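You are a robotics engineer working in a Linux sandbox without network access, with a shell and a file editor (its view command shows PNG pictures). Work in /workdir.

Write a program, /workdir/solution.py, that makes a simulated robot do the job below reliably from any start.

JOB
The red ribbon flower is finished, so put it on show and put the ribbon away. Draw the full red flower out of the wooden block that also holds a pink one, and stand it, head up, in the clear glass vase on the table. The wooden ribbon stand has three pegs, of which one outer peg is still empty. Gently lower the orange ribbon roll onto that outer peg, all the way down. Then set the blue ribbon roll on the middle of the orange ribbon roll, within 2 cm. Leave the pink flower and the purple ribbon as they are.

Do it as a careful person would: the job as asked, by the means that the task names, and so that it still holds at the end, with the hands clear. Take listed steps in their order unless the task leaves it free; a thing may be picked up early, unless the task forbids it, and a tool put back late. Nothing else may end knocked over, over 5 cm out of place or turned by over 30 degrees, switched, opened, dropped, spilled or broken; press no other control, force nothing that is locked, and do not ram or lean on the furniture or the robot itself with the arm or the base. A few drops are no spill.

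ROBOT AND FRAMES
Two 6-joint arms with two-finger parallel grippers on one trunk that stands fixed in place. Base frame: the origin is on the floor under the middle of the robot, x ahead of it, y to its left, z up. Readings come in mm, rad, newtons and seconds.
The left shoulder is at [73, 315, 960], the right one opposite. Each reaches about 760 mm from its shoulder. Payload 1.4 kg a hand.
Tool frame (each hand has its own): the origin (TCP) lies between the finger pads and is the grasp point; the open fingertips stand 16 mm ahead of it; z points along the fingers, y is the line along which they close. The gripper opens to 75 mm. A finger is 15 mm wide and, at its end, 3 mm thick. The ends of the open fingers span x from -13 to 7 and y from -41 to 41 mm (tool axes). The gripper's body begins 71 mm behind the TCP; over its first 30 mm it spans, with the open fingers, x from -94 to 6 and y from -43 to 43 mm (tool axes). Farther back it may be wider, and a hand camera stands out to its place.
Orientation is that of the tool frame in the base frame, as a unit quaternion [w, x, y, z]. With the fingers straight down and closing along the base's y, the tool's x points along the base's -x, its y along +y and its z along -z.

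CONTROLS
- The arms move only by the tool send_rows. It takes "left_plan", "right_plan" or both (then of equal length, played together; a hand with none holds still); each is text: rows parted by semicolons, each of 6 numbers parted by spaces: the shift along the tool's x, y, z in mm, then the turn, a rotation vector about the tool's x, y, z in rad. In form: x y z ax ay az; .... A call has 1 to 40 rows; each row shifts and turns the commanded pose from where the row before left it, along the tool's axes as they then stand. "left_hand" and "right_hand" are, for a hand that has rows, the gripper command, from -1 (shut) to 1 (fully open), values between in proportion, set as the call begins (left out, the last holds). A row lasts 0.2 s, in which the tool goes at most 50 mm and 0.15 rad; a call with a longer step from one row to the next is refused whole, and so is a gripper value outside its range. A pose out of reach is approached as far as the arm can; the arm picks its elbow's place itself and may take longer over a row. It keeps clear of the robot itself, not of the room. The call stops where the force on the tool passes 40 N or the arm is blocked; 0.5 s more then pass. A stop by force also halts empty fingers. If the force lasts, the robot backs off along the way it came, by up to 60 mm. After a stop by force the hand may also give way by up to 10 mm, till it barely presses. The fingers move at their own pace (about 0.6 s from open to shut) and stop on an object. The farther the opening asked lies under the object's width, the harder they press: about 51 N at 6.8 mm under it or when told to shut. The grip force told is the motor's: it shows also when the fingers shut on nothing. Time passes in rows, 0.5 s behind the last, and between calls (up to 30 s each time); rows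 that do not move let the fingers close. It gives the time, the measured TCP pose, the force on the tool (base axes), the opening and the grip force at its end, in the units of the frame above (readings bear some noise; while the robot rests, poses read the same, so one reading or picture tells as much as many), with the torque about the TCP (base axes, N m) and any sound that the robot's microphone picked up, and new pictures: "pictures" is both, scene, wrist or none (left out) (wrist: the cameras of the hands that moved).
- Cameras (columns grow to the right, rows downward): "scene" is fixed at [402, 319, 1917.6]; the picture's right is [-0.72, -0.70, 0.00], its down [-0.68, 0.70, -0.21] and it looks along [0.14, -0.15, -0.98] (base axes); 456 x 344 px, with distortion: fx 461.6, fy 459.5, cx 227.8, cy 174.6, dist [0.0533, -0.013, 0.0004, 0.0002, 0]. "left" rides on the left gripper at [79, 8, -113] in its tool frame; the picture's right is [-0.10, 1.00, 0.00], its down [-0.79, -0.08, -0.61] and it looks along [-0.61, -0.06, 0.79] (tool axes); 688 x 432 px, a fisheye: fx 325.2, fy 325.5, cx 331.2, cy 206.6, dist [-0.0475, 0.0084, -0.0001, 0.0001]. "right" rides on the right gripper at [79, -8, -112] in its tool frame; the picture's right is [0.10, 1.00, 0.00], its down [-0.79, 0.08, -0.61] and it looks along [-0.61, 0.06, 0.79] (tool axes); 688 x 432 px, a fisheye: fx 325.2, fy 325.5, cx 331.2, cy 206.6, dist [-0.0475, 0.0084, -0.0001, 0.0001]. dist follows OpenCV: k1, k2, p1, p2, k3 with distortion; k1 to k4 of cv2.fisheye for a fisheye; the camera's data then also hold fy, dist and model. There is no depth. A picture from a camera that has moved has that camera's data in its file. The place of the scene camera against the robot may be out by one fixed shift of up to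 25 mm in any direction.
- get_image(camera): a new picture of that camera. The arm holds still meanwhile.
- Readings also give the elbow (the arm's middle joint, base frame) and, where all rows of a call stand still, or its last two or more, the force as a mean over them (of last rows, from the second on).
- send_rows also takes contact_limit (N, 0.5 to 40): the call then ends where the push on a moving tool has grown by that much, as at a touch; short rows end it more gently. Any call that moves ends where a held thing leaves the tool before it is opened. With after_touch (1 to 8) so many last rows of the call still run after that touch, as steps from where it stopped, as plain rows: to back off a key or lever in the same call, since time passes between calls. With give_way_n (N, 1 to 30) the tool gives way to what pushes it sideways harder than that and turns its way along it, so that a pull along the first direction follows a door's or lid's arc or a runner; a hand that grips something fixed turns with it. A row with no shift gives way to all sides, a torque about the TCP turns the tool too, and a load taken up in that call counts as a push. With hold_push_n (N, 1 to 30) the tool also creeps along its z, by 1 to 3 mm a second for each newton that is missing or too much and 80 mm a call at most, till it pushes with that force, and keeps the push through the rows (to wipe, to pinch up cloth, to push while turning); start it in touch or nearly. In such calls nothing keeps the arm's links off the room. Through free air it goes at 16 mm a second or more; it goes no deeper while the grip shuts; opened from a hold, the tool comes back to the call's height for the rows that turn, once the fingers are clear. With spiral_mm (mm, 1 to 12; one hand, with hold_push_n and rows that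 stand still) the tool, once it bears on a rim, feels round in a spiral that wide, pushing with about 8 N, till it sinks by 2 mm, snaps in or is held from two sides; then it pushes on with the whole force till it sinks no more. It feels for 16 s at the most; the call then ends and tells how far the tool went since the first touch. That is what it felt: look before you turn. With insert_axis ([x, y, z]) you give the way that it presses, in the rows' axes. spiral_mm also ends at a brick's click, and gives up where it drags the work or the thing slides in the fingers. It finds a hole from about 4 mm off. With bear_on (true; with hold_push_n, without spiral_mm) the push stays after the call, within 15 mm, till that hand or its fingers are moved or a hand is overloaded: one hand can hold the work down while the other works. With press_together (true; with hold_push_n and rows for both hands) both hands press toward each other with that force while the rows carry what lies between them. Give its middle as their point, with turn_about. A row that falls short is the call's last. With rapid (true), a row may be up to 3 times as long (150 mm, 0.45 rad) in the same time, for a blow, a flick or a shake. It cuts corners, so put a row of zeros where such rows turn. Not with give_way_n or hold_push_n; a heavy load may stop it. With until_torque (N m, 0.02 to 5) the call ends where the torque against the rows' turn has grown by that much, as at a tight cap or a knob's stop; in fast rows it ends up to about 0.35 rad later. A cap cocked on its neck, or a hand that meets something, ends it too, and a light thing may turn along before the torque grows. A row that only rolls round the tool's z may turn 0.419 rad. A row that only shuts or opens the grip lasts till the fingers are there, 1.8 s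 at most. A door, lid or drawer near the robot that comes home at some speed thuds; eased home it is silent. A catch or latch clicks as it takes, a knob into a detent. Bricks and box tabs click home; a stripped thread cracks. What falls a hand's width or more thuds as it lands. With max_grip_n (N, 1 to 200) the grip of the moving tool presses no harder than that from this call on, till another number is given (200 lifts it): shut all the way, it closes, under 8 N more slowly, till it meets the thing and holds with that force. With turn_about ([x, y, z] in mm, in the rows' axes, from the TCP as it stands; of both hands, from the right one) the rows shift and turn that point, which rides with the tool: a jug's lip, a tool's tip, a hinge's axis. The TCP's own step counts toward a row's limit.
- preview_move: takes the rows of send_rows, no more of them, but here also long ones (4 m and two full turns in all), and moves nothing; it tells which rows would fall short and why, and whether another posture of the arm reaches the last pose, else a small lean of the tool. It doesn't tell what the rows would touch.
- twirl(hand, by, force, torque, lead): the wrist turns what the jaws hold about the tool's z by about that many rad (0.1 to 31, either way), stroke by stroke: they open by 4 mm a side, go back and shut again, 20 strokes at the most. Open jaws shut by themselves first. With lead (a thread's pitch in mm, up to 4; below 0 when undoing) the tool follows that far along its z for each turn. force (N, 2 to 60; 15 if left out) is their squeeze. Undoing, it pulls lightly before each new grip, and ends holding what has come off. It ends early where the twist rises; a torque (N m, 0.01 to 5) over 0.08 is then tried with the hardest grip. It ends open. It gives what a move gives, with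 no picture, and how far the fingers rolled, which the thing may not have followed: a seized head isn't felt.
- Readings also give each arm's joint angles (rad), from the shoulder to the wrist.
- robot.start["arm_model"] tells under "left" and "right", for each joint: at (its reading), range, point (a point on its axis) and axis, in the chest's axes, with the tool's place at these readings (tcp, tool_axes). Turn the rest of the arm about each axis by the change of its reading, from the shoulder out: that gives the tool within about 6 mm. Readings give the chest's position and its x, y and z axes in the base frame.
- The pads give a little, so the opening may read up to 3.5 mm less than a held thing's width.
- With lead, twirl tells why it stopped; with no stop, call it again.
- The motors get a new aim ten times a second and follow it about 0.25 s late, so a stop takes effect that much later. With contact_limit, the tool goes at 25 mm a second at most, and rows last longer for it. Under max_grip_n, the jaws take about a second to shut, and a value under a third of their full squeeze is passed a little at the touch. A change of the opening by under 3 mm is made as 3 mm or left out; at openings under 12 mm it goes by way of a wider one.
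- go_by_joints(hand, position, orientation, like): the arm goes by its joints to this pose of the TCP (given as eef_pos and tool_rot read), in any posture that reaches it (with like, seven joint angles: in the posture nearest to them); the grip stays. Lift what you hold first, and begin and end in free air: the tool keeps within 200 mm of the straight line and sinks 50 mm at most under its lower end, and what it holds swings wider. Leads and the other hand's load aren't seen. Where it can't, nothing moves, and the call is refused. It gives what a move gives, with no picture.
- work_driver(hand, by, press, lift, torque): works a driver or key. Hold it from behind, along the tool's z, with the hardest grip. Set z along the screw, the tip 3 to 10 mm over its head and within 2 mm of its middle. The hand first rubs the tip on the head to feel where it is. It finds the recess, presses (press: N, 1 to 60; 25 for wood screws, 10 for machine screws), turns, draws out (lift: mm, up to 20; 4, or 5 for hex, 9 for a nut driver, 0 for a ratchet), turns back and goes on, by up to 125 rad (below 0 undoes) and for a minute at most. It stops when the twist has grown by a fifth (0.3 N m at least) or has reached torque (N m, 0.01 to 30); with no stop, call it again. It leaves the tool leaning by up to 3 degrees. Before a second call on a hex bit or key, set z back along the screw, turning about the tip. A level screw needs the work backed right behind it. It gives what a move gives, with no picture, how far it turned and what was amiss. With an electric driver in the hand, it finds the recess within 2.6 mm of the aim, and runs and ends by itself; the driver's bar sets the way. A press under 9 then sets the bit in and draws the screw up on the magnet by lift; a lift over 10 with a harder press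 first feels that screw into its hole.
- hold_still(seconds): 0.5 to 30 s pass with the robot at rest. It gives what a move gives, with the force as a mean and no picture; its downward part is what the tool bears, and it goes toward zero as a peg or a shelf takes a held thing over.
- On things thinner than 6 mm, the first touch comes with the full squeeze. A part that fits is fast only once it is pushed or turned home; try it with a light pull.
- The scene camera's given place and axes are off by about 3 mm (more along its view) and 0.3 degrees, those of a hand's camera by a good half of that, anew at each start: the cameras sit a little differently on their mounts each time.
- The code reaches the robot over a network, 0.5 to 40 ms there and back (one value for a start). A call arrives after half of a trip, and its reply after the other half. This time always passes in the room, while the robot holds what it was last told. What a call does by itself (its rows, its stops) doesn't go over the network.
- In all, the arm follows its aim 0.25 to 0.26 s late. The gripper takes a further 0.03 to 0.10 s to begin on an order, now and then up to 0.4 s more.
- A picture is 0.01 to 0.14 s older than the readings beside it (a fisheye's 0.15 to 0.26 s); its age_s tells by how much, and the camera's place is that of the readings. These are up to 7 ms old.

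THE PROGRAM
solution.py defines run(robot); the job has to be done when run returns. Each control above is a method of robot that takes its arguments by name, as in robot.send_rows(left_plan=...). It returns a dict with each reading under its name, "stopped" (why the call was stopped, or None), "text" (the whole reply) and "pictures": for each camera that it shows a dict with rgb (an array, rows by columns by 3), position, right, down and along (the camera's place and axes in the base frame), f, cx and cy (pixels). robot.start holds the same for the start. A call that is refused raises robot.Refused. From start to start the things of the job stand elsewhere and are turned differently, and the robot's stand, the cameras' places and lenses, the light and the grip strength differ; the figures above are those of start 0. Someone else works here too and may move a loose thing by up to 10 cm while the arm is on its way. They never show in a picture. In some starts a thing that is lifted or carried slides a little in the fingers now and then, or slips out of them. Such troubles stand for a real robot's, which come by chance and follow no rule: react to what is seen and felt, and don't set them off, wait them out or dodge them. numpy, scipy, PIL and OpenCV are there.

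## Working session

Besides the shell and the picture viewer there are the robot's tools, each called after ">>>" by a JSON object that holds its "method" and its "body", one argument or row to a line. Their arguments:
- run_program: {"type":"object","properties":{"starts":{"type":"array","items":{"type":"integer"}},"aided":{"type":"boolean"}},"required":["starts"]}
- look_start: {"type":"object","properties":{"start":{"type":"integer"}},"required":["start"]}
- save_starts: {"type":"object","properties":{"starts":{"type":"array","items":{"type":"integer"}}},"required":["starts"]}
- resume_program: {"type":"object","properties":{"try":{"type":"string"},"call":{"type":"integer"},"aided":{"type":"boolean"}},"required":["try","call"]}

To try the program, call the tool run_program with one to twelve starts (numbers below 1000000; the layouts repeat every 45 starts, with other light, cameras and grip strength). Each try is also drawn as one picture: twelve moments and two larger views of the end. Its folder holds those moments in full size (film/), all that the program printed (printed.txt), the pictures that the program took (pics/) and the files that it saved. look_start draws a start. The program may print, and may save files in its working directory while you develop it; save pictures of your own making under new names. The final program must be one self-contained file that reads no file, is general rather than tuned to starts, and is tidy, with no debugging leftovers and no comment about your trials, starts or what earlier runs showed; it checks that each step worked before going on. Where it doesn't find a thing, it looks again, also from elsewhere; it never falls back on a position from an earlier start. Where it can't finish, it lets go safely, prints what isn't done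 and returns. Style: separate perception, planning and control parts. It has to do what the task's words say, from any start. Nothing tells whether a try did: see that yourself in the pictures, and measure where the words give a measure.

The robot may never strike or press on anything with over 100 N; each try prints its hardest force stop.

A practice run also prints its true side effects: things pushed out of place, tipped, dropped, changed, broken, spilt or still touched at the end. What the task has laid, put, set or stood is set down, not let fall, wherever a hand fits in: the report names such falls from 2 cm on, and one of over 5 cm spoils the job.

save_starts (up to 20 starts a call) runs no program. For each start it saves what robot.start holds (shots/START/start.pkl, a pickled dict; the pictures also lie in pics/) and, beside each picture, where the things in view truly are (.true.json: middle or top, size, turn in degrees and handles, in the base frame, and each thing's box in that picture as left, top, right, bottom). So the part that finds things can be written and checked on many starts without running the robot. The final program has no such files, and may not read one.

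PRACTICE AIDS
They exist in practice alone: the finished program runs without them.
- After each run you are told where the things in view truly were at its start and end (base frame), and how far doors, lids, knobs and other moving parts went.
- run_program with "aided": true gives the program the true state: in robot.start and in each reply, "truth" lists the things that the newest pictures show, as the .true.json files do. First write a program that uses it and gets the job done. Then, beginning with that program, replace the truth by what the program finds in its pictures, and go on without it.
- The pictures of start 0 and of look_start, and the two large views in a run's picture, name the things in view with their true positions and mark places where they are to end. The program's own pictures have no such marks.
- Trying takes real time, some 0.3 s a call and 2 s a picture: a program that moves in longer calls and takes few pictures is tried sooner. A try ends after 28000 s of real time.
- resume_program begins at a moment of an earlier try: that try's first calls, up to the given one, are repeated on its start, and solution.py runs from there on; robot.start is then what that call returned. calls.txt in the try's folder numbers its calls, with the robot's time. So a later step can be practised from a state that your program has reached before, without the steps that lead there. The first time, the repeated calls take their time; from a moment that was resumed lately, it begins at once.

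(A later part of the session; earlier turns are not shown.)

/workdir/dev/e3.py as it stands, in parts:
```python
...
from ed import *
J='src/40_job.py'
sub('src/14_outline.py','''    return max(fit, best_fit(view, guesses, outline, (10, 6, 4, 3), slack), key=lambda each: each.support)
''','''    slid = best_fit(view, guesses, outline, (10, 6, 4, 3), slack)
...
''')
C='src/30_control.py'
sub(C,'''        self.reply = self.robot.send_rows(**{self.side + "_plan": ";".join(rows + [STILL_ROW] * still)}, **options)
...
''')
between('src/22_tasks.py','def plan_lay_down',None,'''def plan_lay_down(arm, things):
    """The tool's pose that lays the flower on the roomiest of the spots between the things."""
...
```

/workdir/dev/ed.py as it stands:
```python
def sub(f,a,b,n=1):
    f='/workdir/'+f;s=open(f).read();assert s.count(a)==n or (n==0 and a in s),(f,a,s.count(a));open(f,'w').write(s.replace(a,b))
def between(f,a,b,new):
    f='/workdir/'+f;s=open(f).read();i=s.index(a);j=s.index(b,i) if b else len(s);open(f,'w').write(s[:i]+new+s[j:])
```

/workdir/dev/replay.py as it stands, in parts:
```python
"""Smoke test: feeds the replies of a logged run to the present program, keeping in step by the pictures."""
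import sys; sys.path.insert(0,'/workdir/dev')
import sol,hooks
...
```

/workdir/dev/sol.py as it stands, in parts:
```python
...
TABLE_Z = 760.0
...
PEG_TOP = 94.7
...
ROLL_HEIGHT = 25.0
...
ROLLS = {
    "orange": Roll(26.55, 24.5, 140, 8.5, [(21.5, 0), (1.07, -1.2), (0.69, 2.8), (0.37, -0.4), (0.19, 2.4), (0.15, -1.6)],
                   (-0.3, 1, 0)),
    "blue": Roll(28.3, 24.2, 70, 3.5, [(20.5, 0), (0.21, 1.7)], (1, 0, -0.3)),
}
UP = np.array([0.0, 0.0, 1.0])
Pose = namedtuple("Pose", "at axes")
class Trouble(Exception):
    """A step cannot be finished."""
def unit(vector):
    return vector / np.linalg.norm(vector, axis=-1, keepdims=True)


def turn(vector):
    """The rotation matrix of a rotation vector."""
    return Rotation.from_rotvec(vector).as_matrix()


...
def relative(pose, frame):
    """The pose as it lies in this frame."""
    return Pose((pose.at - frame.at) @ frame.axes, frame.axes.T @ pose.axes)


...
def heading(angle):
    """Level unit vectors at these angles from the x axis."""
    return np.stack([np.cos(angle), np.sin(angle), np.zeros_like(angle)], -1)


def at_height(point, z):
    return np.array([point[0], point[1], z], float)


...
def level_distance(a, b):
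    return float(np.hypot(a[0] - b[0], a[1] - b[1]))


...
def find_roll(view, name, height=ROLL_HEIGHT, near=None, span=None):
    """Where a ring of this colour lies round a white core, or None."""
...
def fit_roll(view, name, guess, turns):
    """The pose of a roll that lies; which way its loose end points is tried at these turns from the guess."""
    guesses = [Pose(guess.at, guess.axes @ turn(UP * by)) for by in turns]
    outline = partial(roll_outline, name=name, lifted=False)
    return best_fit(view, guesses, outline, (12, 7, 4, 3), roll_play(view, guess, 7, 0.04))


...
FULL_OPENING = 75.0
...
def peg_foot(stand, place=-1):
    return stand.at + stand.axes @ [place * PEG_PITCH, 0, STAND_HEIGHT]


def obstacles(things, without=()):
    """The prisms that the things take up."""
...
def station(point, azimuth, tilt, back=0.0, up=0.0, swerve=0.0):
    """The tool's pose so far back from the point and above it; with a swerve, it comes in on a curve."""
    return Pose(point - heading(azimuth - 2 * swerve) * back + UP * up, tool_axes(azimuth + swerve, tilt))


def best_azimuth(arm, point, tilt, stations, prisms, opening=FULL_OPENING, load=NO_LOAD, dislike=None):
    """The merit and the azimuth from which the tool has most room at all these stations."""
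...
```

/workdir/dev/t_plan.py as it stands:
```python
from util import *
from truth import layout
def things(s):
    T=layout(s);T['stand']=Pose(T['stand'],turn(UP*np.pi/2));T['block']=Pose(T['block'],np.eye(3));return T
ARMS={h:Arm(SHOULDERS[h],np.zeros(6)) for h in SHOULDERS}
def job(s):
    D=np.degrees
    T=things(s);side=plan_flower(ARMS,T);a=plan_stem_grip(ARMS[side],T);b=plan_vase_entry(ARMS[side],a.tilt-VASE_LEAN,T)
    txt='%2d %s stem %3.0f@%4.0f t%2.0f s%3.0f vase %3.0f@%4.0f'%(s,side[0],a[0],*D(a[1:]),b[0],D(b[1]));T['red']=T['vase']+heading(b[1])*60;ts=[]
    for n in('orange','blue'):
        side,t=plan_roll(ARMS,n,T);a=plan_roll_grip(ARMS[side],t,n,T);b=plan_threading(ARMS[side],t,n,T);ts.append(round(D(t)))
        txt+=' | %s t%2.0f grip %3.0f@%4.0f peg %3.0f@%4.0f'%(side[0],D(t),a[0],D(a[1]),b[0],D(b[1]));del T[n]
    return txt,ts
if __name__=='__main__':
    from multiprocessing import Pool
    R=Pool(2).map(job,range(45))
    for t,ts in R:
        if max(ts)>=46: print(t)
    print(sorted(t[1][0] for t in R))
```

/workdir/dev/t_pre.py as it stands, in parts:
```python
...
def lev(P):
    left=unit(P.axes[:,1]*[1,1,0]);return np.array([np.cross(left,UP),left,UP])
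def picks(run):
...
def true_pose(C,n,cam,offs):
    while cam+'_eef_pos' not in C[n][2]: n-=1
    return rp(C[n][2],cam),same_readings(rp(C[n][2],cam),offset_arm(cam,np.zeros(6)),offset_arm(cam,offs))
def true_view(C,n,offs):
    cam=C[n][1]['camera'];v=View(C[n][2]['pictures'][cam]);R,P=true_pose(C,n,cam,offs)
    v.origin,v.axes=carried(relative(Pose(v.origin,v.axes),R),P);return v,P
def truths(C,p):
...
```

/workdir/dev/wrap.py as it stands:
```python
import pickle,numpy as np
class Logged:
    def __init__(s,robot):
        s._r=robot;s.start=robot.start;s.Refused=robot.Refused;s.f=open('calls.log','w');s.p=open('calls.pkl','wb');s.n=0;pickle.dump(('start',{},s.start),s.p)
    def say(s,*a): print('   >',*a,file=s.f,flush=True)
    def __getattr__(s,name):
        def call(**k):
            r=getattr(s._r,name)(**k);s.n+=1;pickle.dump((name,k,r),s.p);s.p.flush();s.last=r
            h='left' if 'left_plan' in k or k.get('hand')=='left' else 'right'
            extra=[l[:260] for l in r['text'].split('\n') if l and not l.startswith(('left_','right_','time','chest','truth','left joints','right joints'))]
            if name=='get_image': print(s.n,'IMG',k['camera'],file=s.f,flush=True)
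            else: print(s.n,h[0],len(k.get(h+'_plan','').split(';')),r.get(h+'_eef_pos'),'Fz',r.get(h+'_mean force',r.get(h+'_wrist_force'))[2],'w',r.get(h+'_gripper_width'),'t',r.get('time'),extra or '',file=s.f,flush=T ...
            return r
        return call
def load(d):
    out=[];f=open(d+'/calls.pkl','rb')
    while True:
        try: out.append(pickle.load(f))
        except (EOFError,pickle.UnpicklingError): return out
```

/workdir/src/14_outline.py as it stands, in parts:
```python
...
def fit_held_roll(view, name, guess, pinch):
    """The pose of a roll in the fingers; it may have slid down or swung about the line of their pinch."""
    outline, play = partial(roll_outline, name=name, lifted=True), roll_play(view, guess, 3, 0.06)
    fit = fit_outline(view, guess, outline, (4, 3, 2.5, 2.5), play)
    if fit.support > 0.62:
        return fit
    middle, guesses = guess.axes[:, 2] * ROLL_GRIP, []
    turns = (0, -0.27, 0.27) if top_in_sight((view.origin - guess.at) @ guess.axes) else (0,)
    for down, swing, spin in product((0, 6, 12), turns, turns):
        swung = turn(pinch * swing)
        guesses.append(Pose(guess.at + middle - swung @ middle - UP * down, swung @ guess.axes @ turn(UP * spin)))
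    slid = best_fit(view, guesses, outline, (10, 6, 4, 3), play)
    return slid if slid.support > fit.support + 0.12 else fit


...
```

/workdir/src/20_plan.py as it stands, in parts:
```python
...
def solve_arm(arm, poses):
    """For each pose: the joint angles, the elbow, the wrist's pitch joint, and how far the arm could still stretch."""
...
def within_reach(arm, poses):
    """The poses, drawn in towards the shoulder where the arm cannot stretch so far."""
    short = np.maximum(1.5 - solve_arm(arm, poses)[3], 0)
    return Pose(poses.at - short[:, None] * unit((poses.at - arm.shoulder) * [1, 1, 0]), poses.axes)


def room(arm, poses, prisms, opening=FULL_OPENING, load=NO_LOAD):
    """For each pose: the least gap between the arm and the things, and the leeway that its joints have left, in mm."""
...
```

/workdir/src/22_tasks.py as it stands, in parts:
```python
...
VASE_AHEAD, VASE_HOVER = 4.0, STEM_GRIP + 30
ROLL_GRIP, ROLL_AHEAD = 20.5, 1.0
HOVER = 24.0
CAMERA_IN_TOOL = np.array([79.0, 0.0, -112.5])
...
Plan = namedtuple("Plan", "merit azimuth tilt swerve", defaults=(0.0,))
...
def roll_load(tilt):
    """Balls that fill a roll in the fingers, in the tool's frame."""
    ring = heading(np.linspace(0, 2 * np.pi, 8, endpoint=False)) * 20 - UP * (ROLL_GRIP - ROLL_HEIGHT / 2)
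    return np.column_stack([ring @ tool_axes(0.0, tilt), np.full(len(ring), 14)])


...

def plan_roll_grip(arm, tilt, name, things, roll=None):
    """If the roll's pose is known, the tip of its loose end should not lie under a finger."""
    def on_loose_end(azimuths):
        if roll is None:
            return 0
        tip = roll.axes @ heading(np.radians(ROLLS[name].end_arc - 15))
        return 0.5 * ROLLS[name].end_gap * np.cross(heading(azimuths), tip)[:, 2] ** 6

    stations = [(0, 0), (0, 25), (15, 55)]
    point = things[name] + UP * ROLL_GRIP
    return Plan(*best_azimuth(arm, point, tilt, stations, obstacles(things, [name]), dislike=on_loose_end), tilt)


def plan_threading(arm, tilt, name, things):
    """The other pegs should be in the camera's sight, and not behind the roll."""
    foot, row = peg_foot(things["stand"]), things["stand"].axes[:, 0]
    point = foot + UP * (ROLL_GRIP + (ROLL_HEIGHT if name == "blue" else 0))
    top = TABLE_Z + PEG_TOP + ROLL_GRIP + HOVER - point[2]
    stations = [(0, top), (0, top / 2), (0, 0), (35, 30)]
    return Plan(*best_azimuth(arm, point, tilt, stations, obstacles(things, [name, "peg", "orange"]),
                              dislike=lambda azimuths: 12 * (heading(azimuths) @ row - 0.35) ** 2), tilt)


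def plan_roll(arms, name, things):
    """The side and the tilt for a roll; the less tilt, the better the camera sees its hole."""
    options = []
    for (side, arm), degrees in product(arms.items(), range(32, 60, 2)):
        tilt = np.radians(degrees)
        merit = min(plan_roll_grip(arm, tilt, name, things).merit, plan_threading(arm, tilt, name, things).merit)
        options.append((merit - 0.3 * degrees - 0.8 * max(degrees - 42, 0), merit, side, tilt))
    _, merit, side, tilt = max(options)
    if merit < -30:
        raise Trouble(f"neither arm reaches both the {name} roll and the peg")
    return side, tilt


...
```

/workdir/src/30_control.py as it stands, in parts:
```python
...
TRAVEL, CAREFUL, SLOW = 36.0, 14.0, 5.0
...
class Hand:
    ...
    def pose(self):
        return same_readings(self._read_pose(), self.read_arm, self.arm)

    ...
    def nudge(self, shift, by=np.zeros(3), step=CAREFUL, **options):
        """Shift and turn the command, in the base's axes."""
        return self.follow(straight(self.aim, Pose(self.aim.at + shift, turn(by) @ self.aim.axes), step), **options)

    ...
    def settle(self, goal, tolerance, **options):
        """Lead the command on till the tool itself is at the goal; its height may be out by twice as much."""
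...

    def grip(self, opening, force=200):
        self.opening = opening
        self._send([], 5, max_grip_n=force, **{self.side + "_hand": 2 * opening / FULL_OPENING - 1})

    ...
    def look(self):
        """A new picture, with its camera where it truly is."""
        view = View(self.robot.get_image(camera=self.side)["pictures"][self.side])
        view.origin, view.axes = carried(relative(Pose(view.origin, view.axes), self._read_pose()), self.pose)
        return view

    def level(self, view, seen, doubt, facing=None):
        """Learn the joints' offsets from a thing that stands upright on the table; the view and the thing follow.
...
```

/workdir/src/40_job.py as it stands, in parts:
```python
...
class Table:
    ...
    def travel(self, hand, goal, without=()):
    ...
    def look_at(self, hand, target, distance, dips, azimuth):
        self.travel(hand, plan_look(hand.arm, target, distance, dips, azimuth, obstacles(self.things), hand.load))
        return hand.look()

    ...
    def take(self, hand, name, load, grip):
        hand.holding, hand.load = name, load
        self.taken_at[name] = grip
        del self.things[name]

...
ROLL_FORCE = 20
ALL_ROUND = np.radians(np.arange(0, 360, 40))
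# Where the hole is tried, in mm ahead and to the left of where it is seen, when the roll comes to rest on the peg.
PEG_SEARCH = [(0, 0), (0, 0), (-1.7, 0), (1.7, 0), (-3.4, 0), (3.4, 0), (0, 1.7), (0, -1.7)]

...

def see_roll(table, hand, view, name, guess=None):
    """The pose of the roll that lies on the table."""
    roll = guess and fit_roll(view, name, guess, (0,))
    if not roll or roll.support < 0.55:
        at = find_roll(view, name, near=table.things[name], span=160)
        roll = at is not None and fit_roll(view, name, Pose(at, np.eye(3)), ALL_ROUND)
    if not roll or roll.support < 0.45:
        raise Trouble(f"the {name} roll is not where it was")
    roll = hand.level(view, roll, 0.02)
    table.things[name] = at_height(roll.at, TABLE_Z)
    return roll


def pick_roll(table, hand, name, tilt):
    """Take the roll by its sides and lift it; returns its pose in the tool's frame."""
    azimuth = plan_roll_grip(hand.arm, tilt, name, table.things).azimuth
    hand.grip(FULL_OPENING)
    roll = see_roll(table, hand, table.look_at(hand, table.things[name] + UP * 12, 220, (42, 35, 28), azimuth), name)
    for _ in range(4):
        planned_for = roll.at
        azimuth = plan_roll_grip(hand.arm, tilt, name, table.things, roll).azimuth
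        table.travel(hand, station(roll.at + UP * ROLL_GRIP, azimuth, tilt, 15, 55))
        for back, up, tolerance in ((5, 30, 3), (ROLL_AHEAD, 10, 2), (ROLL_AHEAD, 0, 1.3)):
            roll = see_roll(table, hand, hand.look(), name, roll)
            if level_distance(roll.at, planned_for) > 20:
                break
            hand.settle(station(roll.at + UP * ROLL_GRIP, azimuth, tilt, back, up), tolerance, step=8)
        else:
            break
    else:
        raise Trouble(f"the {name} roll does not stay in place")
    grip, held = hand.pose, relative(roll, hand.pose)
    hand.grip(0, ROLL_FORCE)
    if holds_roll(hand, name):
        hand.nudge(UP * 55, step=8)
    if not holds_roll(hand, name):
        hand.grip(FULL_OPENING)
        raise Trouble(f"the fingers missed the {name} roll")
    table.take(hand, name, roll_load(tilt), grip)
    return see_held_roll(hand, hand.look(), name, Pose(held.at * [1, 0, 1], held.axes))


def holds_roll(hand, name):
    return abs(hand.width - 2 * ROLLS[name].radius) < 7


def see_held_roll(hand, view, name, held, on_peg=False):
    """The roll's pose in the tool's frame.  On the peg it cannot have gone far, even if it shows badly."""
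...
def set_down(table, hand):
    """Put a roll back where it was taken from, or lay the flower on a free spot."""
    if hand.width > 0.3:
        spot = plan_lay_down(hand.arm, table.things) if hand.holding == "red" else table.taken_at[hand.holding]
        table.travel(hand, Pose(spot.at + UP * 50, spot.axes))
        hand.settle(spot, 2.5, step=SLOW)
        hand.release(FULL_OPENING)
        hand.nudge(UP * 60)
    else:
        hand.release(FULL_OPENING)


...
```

View /workdir/view/a.png

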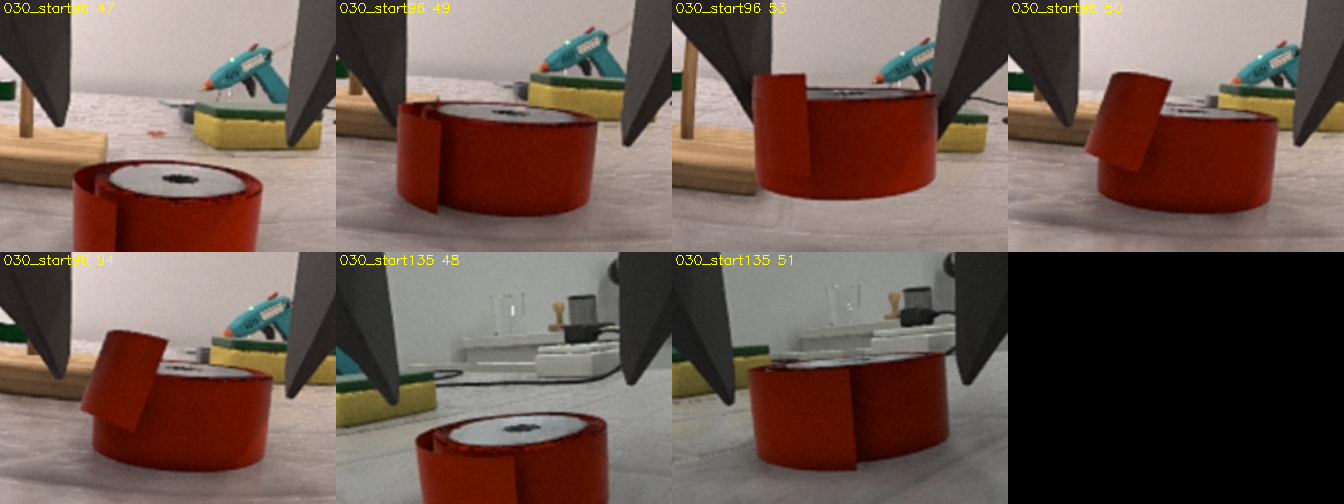

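```bash
cd /workdir; cat > dev/t_pre2.py <<'E'
from t_pre import *
def job(run):
    C,P=picks(run);txt=[]
    for p in P:
        cam=C[p['looks'][0][0]][1]['camera'];G=true_pose(C,p['grip'],cam,p['offs'])[1];G2=true_pose(C,p['grip']+1,cam,p['offs'])[1];L=lev(G)
        n,at,yaw=p['looks'][-2];v,_=true_view(C,n,p['offs']);f=fit_roll(v,p['name'],Pose(at,turn(UP*yaw)),(0,))
        r=truths(C,p)
        if not len(r): continue
        t=r[:4,1].mean(0);az=np.arctan2(L[0,1],L[0,0]);a=np.degrees(az+np.pi/2-yaw)%360
        def roll(n): return min((x for x in C[n][2]['truth'] if x['name']=='ribbon roll'),key=lambda x:level_distance(x['centre'],at))['centre']
        txt.append((p['name'],a%180,'%-12s %-6s t%2.0f finger %3.0f %s tool moves %s | true-pre %s  true-post %s'%(run,p['name'],np.degrees(np.arccos(-G.axes[2,2])),a%180,'LR'[int(a>=180)],L@(G2.at-G.at),t-L@(f.at-G.at),t-L@(f.at-G2.at))))
    return txt
if __name__=='__main__':
    from multiprocessing import Pool
    for l in sorted(sum(Pool(2).map(job,sys.argv[1:]),[])): print(l[2])
E
OMP_NUM_THREADS=1 python dev/t_pre2.py $(ls runs | grep -E '^0(2[3457]|30)') 2>&1 | cut -c1-150
```

```text
024_start82  blue   t32 finger   6 R tool moves [ -0.2  -1.4  -1.3] | true-pre [  0.7   0.1  -0.7]  true-post [  0.5  -1.4  -1.9]
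024_start75  blue   t44 finger  12 L tool moves [ -0.6   0.1  -2.7] | true-pre [ -1.1   0.4   3.2]  true-post [ -1.7   0.5   0.5]
023_start65  blue   t34 finger  21 R tool moves [ -0.9   0.1  -1.0] | true-pre [ -1.3   3.9  -0.5]  true-post [ -2.2   4.0  -1.5]
023_start69  blue   t34 finger  90 R tool moves [  1.3  -0.3  -0.1] | true-pre [ -2.1   1.4  -1.0]  true-post [ -0.8   1.0  -1.1]
027_start10  blue   t42 finger  94 R tool moves [ -0.3   0.4  -0.3] | true-pre [  1.3   2.5  -0.1]  true-post [  0.9   2.8  -0.4]
027_start73  blue   t34 finger 100 R tool moves [ -1.4   0.6  -2.8] | true-pre [  0.9   1.9   0.0]  true-post [ -0.4   2.6  -2.8]
024_start73  blue   t34 finger 101 R tool moves [ -0.3  -0.1  -0.1] | true-pre [  0.3   1.7  -6.2]  true-post [  0.0   1.6  -6.3]
024_start76  blue   t44 finger 105 L tool moves [  0.2   0.4  -0.1] | true-pre [  2.1   2.4  -0.8]  true-post [  2.3   2.8  -0.9]
024_start79  blue   t46 finger 108 R tool moves [ -0.1  -0.0  -0.5] | true-pre [  0.1   1.5   0.6]  true-post [  0.0   1.5   0.1]
024_start74  blue   t32 finger 118 R tool moves [ -0.2   0.2  -0.6] | true-pre [ -0.3  -0.9  -0.4]  true-post [ -0.5  -0.7  -1.0]
030_start135 blue   t56 finger 121 L tool moves [  2.0  -0.1   1.8] | true-pre [ -0.9  -0.3  -1.3]  true-post [  1.2  -0.4   0.5]
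024_start78  blue   t38 finger 127 L tool moves [ -0.6  -0.5  -0.6] | true-pre [  2.0   0.4  -1.5]  true-post [  1.4  -0.1  -2.1]
024_start81  blue   t46 finger 130 R tool moves [ -1.3   0.4  -1.7] | true-pre [  0.9  -0.9   0.7]  true-post [ -0.4  -0.5  -1.0]
030_start90  blue   t54 finger 135 L tool moves [  2.5  -1.6   2.5] | true-pre [ -2.2   1.3  -2.9]  true-post [  0.3  -0.3  -0.5]
030_start180 blue   t54 finger 135 L tool moves [  0.2  -0.5   0.3] | true-pre [  1.2   1.3  -0.5]  true-post [  1.4   0.8  -0.3]
027_start77  blue   t32 finger 137 L tool moves [ -0.3  -0.2  -0.5] | true-pre [  1.3   0.3   0.1]  true-post [  0.9   0.1  -0.4]
024_start77  blue   t32 finger 137 L tool moves [ -0.9   0.2  -1.3] | true-pre [  1.2   2.6   0.5]  true-post [  0.3   2.8  -0.8]
023_start71  blue   t50 finger 143 R tool moves [ -0.9  -0.3  -1.2] | true-pre [  1.0  -0.0  -0.4]  true-post [  0.1  -0.3  -1.5]
030_start116 blue   t50 finger 144 R tool moves [  3.1  -0.2   2.1] | true-pre [ -2.3   0.8  -1.8]  true-post [  0.8   0.6   0.3]
024_start72  blue   t42 finger 157 L tool moves [  2.9  -0.1   1.4] | true-pre [ -2.1   0.8  -1.5]  true-post [  0.8   0.6  -0.1]
023_start63  blue   t32 finger 161 L tool moves [ -0.2  -0.8  -0.1] | true-pre [  0.8  -5.1  -5.1]  true-post [  0.6  -5.9  -5.2]
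023_start70  blue   t44 finger 166 R tool moves [ -0.1   0.5  -0.2] | true-pre [  0.1   0.1  -2.2]  true-post [  0.1   0.6  -2.4]
024_start83  blue   t32 finger 177 L tool moves [  0.8   0.7  -1.6] | true-pre [  1.7   0.5   0.6]  true-post [  2.5   1.1  -0.9]
027_start10  orange t42 finger   2 R tool moves [ -0.0   0.1   0.1] | true-pre [  0.5   1.9   0.1]  true-post [  0.5   2.0   0.2]
024_start79  orange t46 finger   6 R tool moves [  0.1   0.7  -0.2] | true-pre [ -0.5  -0.2   1.0]  true-post [ -0.3   0.5   0.8]
027_start77  orange t36 finger   6 L tool moves [ -1.4   0.4  -0.9] | true-pre [  2.5   1.4   1.7]  true-post [  1.1   1.8   0.8]
024_start77  orange t36 finger   6 L tool moves [  0.6   0.1  -0.1] | true-pre [  0.4   0.2  -0.6]  true-post [  1.0   0.2  -0.7]
024_start81  orange t46 finger  10 R tool moves [ -1.0  -0.6  -1.0] | true-pre [  1.2  -0.9  -0.2]  true-post [  0.1  -1.4  -1.2]
023_start65  orange t36 finger  11 R tool moves [ -1.4   0.6  -1.3] | true-pre [  1.6   3.5  -0.7]  true-post [  0.1   4.1  -2.0]
027_start0   orange t54 finger  22 L tool moves [  0.2  -0.5   0.3] | true-pre [  7.3  -0.2   8.2]  true-post [  7.5  -0.7   8.4]
027_start0   orange t54 finger  25 L tool moves [ -0.2   0.9  -0.0] | true-pre [ -0.9   2.4   0.2]  true-post [ -1.1   3.2   0.1]
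024_start73  orange t36 finger  27 L tool moves [  0.8   0.1  -0.4] | true-pre [  2.1  -0.4   0.7]  true-post [  2.9  -0.3   0.3]
027_start73  orange t36 finger  53 L tool moves [ -1.7  -0.5  -1.1] | true-pre [  2.8   0.8   1.3]  true-post [  1.1   0.4   0.2]
030_start135 orange t56 finger  62 L tool moves [  0.3  -0.1   0.2] | true-pre [  3.7  -0.7   1.0]  true-post [  4.0  -0.8   1.2]
030_start90  orange t54 finger  62 L tool moves [  0.4   0.1  -1.6] | true-pre [ -3.0  -1.7   0.0]  true-post [ -2.6  -1.7  -1.6]
030_start180 orange t54 finger  63 L tool moves [  0.9  -0.3   1.1] | true-pre [  1.2  -0.1  -3.8]  true-post [  2.0  -0.4  -2.7]
024_start82  orange t36 finger  65 L tool moves [  0.8  -0.2   0.0] | true-pre [  4.7   1.0  -0.8]  true-post [  5.5   0.8  -0.8]
023_start70  orange t46 finger  65 R tool moves [  0.3  -1.0  -0.4] | true-pre [ -3.3  -0.9  -1.2]  true-post [ -3.0  -1.9  -1.6]
030_start135 orange t56 finger  65 L tool moves [ -0.8  -0.8  -1.2] | true-pre [  3.8   0.1   1.8]  true-post [  3.0  -0.8   0.7]
023_start63  orange t36 finger  67 R tool moves [  4.0  -0.5   1.7] | true-pre [ -2.4  -3.9  -1.2]  true-post [  1.6  -4.4   0.5]
024_start74  orange t36 finger  77 L tool moves [ -0.8  -0.6  -1.4] | true-pre [  0.7   1.0   0.3]  true-post [ -0.2   0.5  -1.1]
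024_start76  orange t44 finger  79 R tool moves [  0.9   1.8   0.6] | true-pre [  0.1   3.5   0.5]  true-post [  1.0   5.2   1.1]
024_start75  orange t46 finger  80 L tool moves [  1.4  -0.6  -0.1] | true-pre [ -0.1  -0.8   1.3]  true-post [  1.3  -1.3   1.2]
023_start71  orange t54 finger  81 R tool moves [ -0.2   0.5   0.5] | true-pre [  0.5  -1.6  -1.0]  true-post [  0.3  -1.1  -0.6]
024_start83  orange t36 finger  97 R tool moves [ -0.6   0.0  -0.7] | true-pre [  4.1   1.4   1.6]  true-post [  3.6   1.4   0.9]
030_start116 orange t50 finger 169 R tool moves [  0.0   0.7  -1.5] | true-pre [  0.7   0.2   1.7]  true-post [  0.7   1.0   0.2]
024_start72  orange t40 finger 170 R tool moves [  0.5  -0.9   0.0] | true-pre [  0.2   0.1  -0.6]  true-post [  0.6  -0.8  -0.6]
027_start3   orange t35 finger 172 R tool moves [  0.2  -0.4   0.3] | true-pre [  3.1   3.4  -0.6]  true-post [  3.3   3.1  -0.3]
023_start69  orange t38 finger 176 R tool moves [  1.6  -0.6   1.2] | true-pre [  1.2   1.8  -1.9]  true-post [  2.8   1.2  -0.7]
024_start78  orange t40 finger 178 L tool moves [ -0.2  -0.1  -1.2] | true-pre [  0.3   0.9  -0.9]  true-post [  0.1   0.8  -2.1]
```

```bash
cd /workdir; cat > /tmp/e.py <<'E'
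import sys; sys.path.insert(0,'/workdir/dev')
from ed import *
f='src/22_tasks.py'
sub(f,'ROLL_GRIP, ROLL_AHEAD = 20.5, 1.0\n','# A roll is taken near the fingertips, where the camera sees its top: so far above its underside and behind its axis.\nROLL_GRIP, ROLL_AHEAD = 25.5, 6.0\n')
sub(f,"* 20 - UP * (ROLL_GRIP - ROLL_HEIGHT / 2)","* 20 + [ROLL_AHEAD, 0, ROLL_HEIGHT / 2 - ROLL_GRIP]")
between(f,'def plan_roll_grip','def plan_roll(arms','''def plan_roll_grip(arm, tilt, name, things, roll=None):
    """If the roll's pose is known, no finger should come down on its loose end, which would push it aside."""
    def on_loose_end(azimuths):
        if roll is None:
            return 0
        fingers = np.degrees(azimuths + np.pi / 2 - np.arctan2(*roll.axes[1::-1, 0])) % 180
        return np.interp(fingers, (0, ROLLS[name].end_arc + 10, ROLLS[name].end_arc + 28), (0, 1.2 * ROLLS[name].end_gap, 0))

    stations = [(ROLL_AHEAD, 0), (ROLL_AHEAD, 25), (ROLL_AHEAD + 12, 50)]
    point = things[name] + UP * ROLL_GRIP
    return Plan(*best_azimuth(arm, point, tilt, stations, obstacles(things, [name]), dislike=on_loose_end), tilt)


def plan_threading(arm, tilt, name, things):
    """The other pegs should be in the camera's sight, and not behind the roll."""
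    foot, row = peg_foot(things["stand"]), things["stand"].axes[:, 0]
    point = foot + UP * (ROLL_GRIP + (ROLL_HEIGHT if name == "blue" else 0))
    top = TABLE_Z + PEG_TOP + ROLL_GRIP + HOVER / 2 - point[2]
    stations = [(ROLL_AHEAD, top), (ROLL_AHEAD, top / 2), (ROLL_AHEAD, 0), (ROLL_AHEAD + 35, 30)]
    return Plan(*best_azimuth(arm, point, tilt, stations, obstacles(things, [name, "peg", "orange"]),
                              dislike=lambda azimuths: 12 * (heading(azimuths) @ row - 0.35) ** 2), tilt)


''')
sub('src/14_outline.py','middle, guesses = guess.axes[:, 2] * ROLL_GRIP, []','middle, guesses = guess.axes[:, 2] * 0.75 * ROLL_HEIGHT, []')
f='src/30_control.py'
sub(f,'''    def grip(self, opening''','''    def touch_down(self, z):
        """Go down from well above to this height, or till the tool stays behind because its load has come to rest."""
        self.nudge(UP * (z + 15 - self.pose.at[2]), step=SLOW)
        free_lag = self.lag
        while self.pose.at[2] > z and self.lag < free_lag + 5 and self.nudge(-UP * 3, step=2):
            free_lag = min(max(free_lag, self.lag - 2), free_lag + 0.5)

    def grip(self, opening''')
f='src/40_job.py'
sub(f,'''PEG_SEARCH = [(0, 0), (0, 0), (-1.7, 0), (1.7, 0), (-3.4, 0), (3.4, 0), (0, 1.7), (0, -1.7)]''',
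'''PEG_SEARCH = [(0, 0), (0, 0), (-2, 0), (2, 0), (-4, 0), (4, 0), (-1, 1.7), (-1, -1.7), (1, 1.7), (1, -1.7)]''')
between(f,'def see_roll(','def holds_roll','''def see_roll(table, hand, view, name, guess=None):
    """The pose of the roll that lies on the table."""
    fits = [] if guess is None else [fit_roll(view, name, guess, (0,))]
    if not fits or fits[0].support < 0.55:
        at = find_roll(view, name, near=table.things[name], span=160)
        fits += [] if at is None else [fit_roll(view, name, Pose(at, np.eye(3)), ALL_ROUND)]
    roll = max(fits, key=lambda fit: fit.support, default=None)
    if roll is None or roll.support < 0.4:
        raise Trouble(f"the {name} roll is not where it was")
    roll = hand.level(view, roll, 0.02)
    table.things[name] = at_height(roll.at, TABLE_Z)
    return roll


def pick_roll(table, hand, name, tilt):
    """Take the roll by its sides and lift it; returns its pose in the tool's frame."""
    def approach(back, up):
        return station(roll.at + UP * ROLL_GRIP, azimuth, tilt, ROLL_AHEAD + back, up)

    azimuth = plan_roll_grip(hand.arm, tilt, name, table.things).azimuth
    hand.grip(FULL_OPENING)
    roll = see_roll(table, hand, table.look_at(hand, table.things[name] + UP * 12, 220, (42, 35, 28), azimuth), name)
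    for _ in range(4):
        planned_for = roll.at
        azimuth = plan_roll_grip(hand.arm, tilt, name, table.things, roll).azimuth
        table.travel(hand, approach(12, 50))
        for back, up, tolerance in ((4, 28, 3), (0, 11, 2), (0, 0, 1.3)):
            roll = see_roll(table, hand, hand.look(), name, roll)
            if level_distance(roll.at, planned_for) > 20:
                break
            hand.settle(approach(back, up), tolerance, step=8)
        else:
            break
    else:
        raise Trouble(f"the {name} roll does not stay in place")
    hand.grip(0, ROLL_FORCE)
    grip, held = hand.pose, relative(roll, hand.pose)
    if holds_roll(hand, name):
        hand.nudge(UP * 55, step=8)
    if not holds_roll(hand, name):
        hand.grip(FULL_OPENING)
        raise Trouble(f"the fingers missed the {name} roll")
    table.take(hand, name, roll_load(tilt), grip)
    return see_held_roll(hand, hand.look(), name, Pose(held.at * [1, 0, 1], held.axes))


''')
sub(f,'        hand.settle(spot, 2.5, step=SLOW)\n','        hand.touch_down(spot.at[2])\n')
sub('src/30_control.py','''        while self.pose.at[2] > z and self.lag < free_lag + 5 and self.nudge(-UP * 3, step=2):
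            free_lag = min(max(free_lag, self.lag - 2), free_lag + 0.5)
''','''        for _ in range(12):
            if self.pose.at[2] < z + 1 or self.lag > free_lag + 6 or not self.nudge(-UP * 3, step=2):
                return
''')
E
python /tmp/e.py; dev/build.sh; export OMP_NUM_THREADS=1; python dev/t_plan.py | cut -c38-; python dev/replay.py 028_start84 | tail -3;  cat dev/fake.py | head -60
```

```text
 -28 | l t52 grip  11@ -35 peg   7@ -14 | l t52 grip  10@  14 peg   7@ -17
  23 | r t50 grip  15@  17 peg  17@  21 | r t50 grip  15@  35 peg  17@  21
 -16 | r t50 grip  15@  14 peg  17@  21 | r t50 grip  15@  33 peg  17@  21
34, 34, 34, 34, 34, 34, 34, 34, 34, 34, 34, 34, 34, 36, 36, 36, 36, 36, 38, 38, 38, 38, 42, 44, 44, 44, 44, 44, 44, 44, 44, 44, 44, 50, 50, 52]
replayed 142 of 142
"""kinematic stand-in with perfect perception"""
import sys,time; sys.path.insert(0,'/workdir/dev')
import sol
from sol import *
from truth import layout
import pickle
np.set_printoptions(precision=1,suppress=True,linewidth=200)
START=pickle.load(open('/workdir/shots/0/start.pkl','rb'))
class V: origin=np.zeros(3);axes=np.eye(3)
class Fake:
    Refused=ValueError
    def __init__(s,seed,jiggle=False):
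        T=layout(seed%45);T['stand']=Pose(T['stand'],turn(UP*np.pi/2));T['block']=Pose(T['block'],np.eye(3));s.T=T
        rng=np.random.default_rng(seed)
        if jiggle:
            for _ in range(50):
                n=rng.choice(['vase','orange','blue']);p=T[n]+heading(rng.uniform(0,6.28))*rng.uniform(40,100)
                ok=p[0]>T['stand'].at[0]-195+45
                for pr in obstacles(T,[n]):
                    if np.linalg.norm(np.maximum(np.abs((p-pr.pose.at)@pr.pose.axes[:,:2])-pr.half,0))-pr.radius<38+20 and pr.low==0: ok=False
                if ok: T[n]=p;s.moved=n;break
        s.start=dict(START);s.r=dict(START);s.r['stopped']=None;s.rows=0;s.worst=[];s.held={};s.open={'left':75,'right':75};s.label=''
    def pose(s,h):
        w,x,y,z=s.r[h+'_tool_rot'];return Pose(np.array(s.r[h+'_eef_pos'],float),Rotation.from_quat([x,y,z,w]).as_matrix())
    def send_rows(s,**k):
        h='left' if 'left_plan' in k else 'right';p=s.pose(h);s.r=dict(s.r,text='')
        if h+'_hand' in k:
            o=(k[h+'_hand']+1)/2*75;s.open[h]=o
            if h in s.held and o>5:
                n,rel=s.held.pop(h);q=carried(rel,p)
                if n=='red': s.T[n]=s.T['vase']+unit(at_height(p.axes[:,2],0))*55
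                else: s.T.pop(n,None)
            elif o==0:
                n=min(('red','orange','blue'),key=lambda n:level_distance(s.T[n],p.at) if n in s.T else 1e9)
                s.held[h]=n,relative(Pose(s.T.pop(n),np.eye(3)),p);s.open[h]={'red':1,'orange':54,'blue':55}[n]
            s.r[h+'_gripper_width']=s.open[h]
        for row in k[h+'_plan'].split(';'):
            v=np.array(row.split(),float);s.rows+=1
            assert np.linalg.norm(v[:3])<=50 and np.linalg.norm(v[3:])<=0.15,v
            q=Pose(p.at+p.axes@v[:3],p.axes@turn(v[3:]));one=Pose(q.at[None],q.axes[None])
            T={n:x for n,x in s.T.items() if not(n in('red','orange','blue') and level_distance(x,q.at)<60) and not (n=='vase' and level_distance(x,q.at)<80 and 'red' not in s.T or n=='vase' and level_distance(x,q.at)<80 and level_distance(x,s.T['red'])<70)}
            g,l=room(Arm(SHOULDERS[h],np.zeros(6)),one,obstacles(T,['peg'] if level_distance(peg_foot(s.T['stand']),q.at)<50 else []),s.open[h])
            s.worst.append((g[0],l[0],s.label))
            if l[0]<-9 and s.rows>1: s.r['text']='out of reach';s.oor=s.label;break
            p=q
        x,y,z,w=Rotation.from_matrix(p.axes).as_quat();s.r[h+'_eef_pos']=p.at;s.r[h+'_tool_rot']=[w,x,y,z];return s.r
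    def get_image(s,camera): return {'pictures':{camera:None}}
def go(seed,jiggle):
    f=Fake(seed,jiggle);msgs=[]
    sol.View=lambda p:V();sol.survey=lambda v:dict(f.T)
    def fn(v,g,o,sp):
        if o is sol.rim_outline: return Fit(f.T['vase'],np.eye(3),1)
        return Fit(*f.T['block' if o is sol.block_outline else 'stand'],1)
    sol.fit_near=fn;sol.find_glass=lambda v,r:r;sol.find_stem=lambda v,a,b,sp:(a,b);sol.find_vase=lambda *a:f.T['vase'];sol.find_head=lambda v,n,*a:f.T.get(n)
    sol.find_roll=lambda v,n,*a,**k:f.T.get(n);sol.fit_held_roll=sol.fit_roll=lambda v,n,g,*a:Fit(g.at,g.axes,1)
    sol.find_head_over_vase=lambda v,p:f.T.get('red');sol.rests_on_peg=lambda *a:True
    sol.print=lambda *a:msgs.append(' '.join(map(str,a)))
    def ti(s,*a): msgs.append('T:'+f.label+':'+a[0]);Exception.__init__(s,*a)
    sol.Trouble.__init__=ti
    go.f=f;t=time.time();sol.run(f)
```

```bash
cd /workdir; cat > /tmp/e.py <<'E'
import sys; sys.path.insert(0,'/workdir/dev')
from ed import *
f='src/22_tasks.py'
sub(f,'range(32, 60, 2)):','[*range(32, 44, 2), *range(44, 58)]):')
sub(f,'merit - 0.3 * degrees - 0.8 * max(degrees - 42, 0), merit','merit - np.interp(degrees, (32, 42, 46, 58), (0, 3, 8, 62)), merit')
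E
python /tmp/e.py; dev/build.sh; export OMP_NUM_THREADS=1; python dev/t_plan.py | cut -c1-3,38-; python dev/fake.py 'range(45)' | tail | cut -c1-170
```

```text
 0  -28 | l t51 grip  13@ -35 peg   2@ -20 | l t52 grip  10@  14 peg   7@ -17
 6   23 | r t49 grip  16@  17 peg  13@  21 | r t49 grip  16@  35 peg  13@  21
26  -16 | r t49 grip  16@  14 peg  13@  21 | r t49 grip  16@  33 peg  13@  21
[3434, 34, 34, 34, 34, 34, 34, 34, 34, 34, 34, 34, 34, 36, 36, 36, 36, 36, 38, 38, 38, 38, 42, 45, 45, 45, 45, 45, 45, 45, 45, 45, 45, 49, 49, 51]
 10        rows 577 cpu 4 gap 1 /draw_flow leeway 3 /draw_flow 
```

```bash
cd /workdir; cat > /tmp/e.py <<'E'
import sys; sys.path.insert(0,'/workdir/dev')
from ed import *
between('src/20_plan.py','def within_reach','def room(','''def within_reach(arm, poses):
    """The poses, with the tool laid a little flatter where the arm could not stretch so far otherwise."""
    right = unit(np.cross(poses.at - arm.shoulder, UP))
    for _ in range(3):
        short = np.clip(1.5 - solve_arm(arm, poses)[3], 0, 8)
        poses = Pose(poses.at, turn(right * short[:, None] / 200) @ poses.axes)
    return poses


''')
E
python /tmp/e.py; dev/build.sh; export OMP_NUM_THREADS=1; cd dev; python - <<'E'
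from t_plan import *
a=ARMS['left']
for t in (47,49,51,53):
    p=station(np.array([680,35,905.]),np.radians([-20.]),np.radians(t),6);q=within_reach(a,p);print(t,solve_arm(a,p)[3],solve_arm(a,q)[3],np.degrees(np.arccos(-q.axes[0,2,2])))
E
cd ..; python dev/fake.py 'range(0,45,2)' | tail | cut -c1-170;python dev/replay.py 028_start84 | tail -3
```

```text
47 [-13.12] [2.12] 50.88457896496817
49 [-5.23] [2.26] 50.9254148201754
51 [2.52] [2.52] 50.99999999999999
53 [10.12] [10.12] 52.99999999999999
 10        rows 577 cpu 4 gap 1 /draw_flow leeway 3 /draw_flow 
replayed 142 of 142
```

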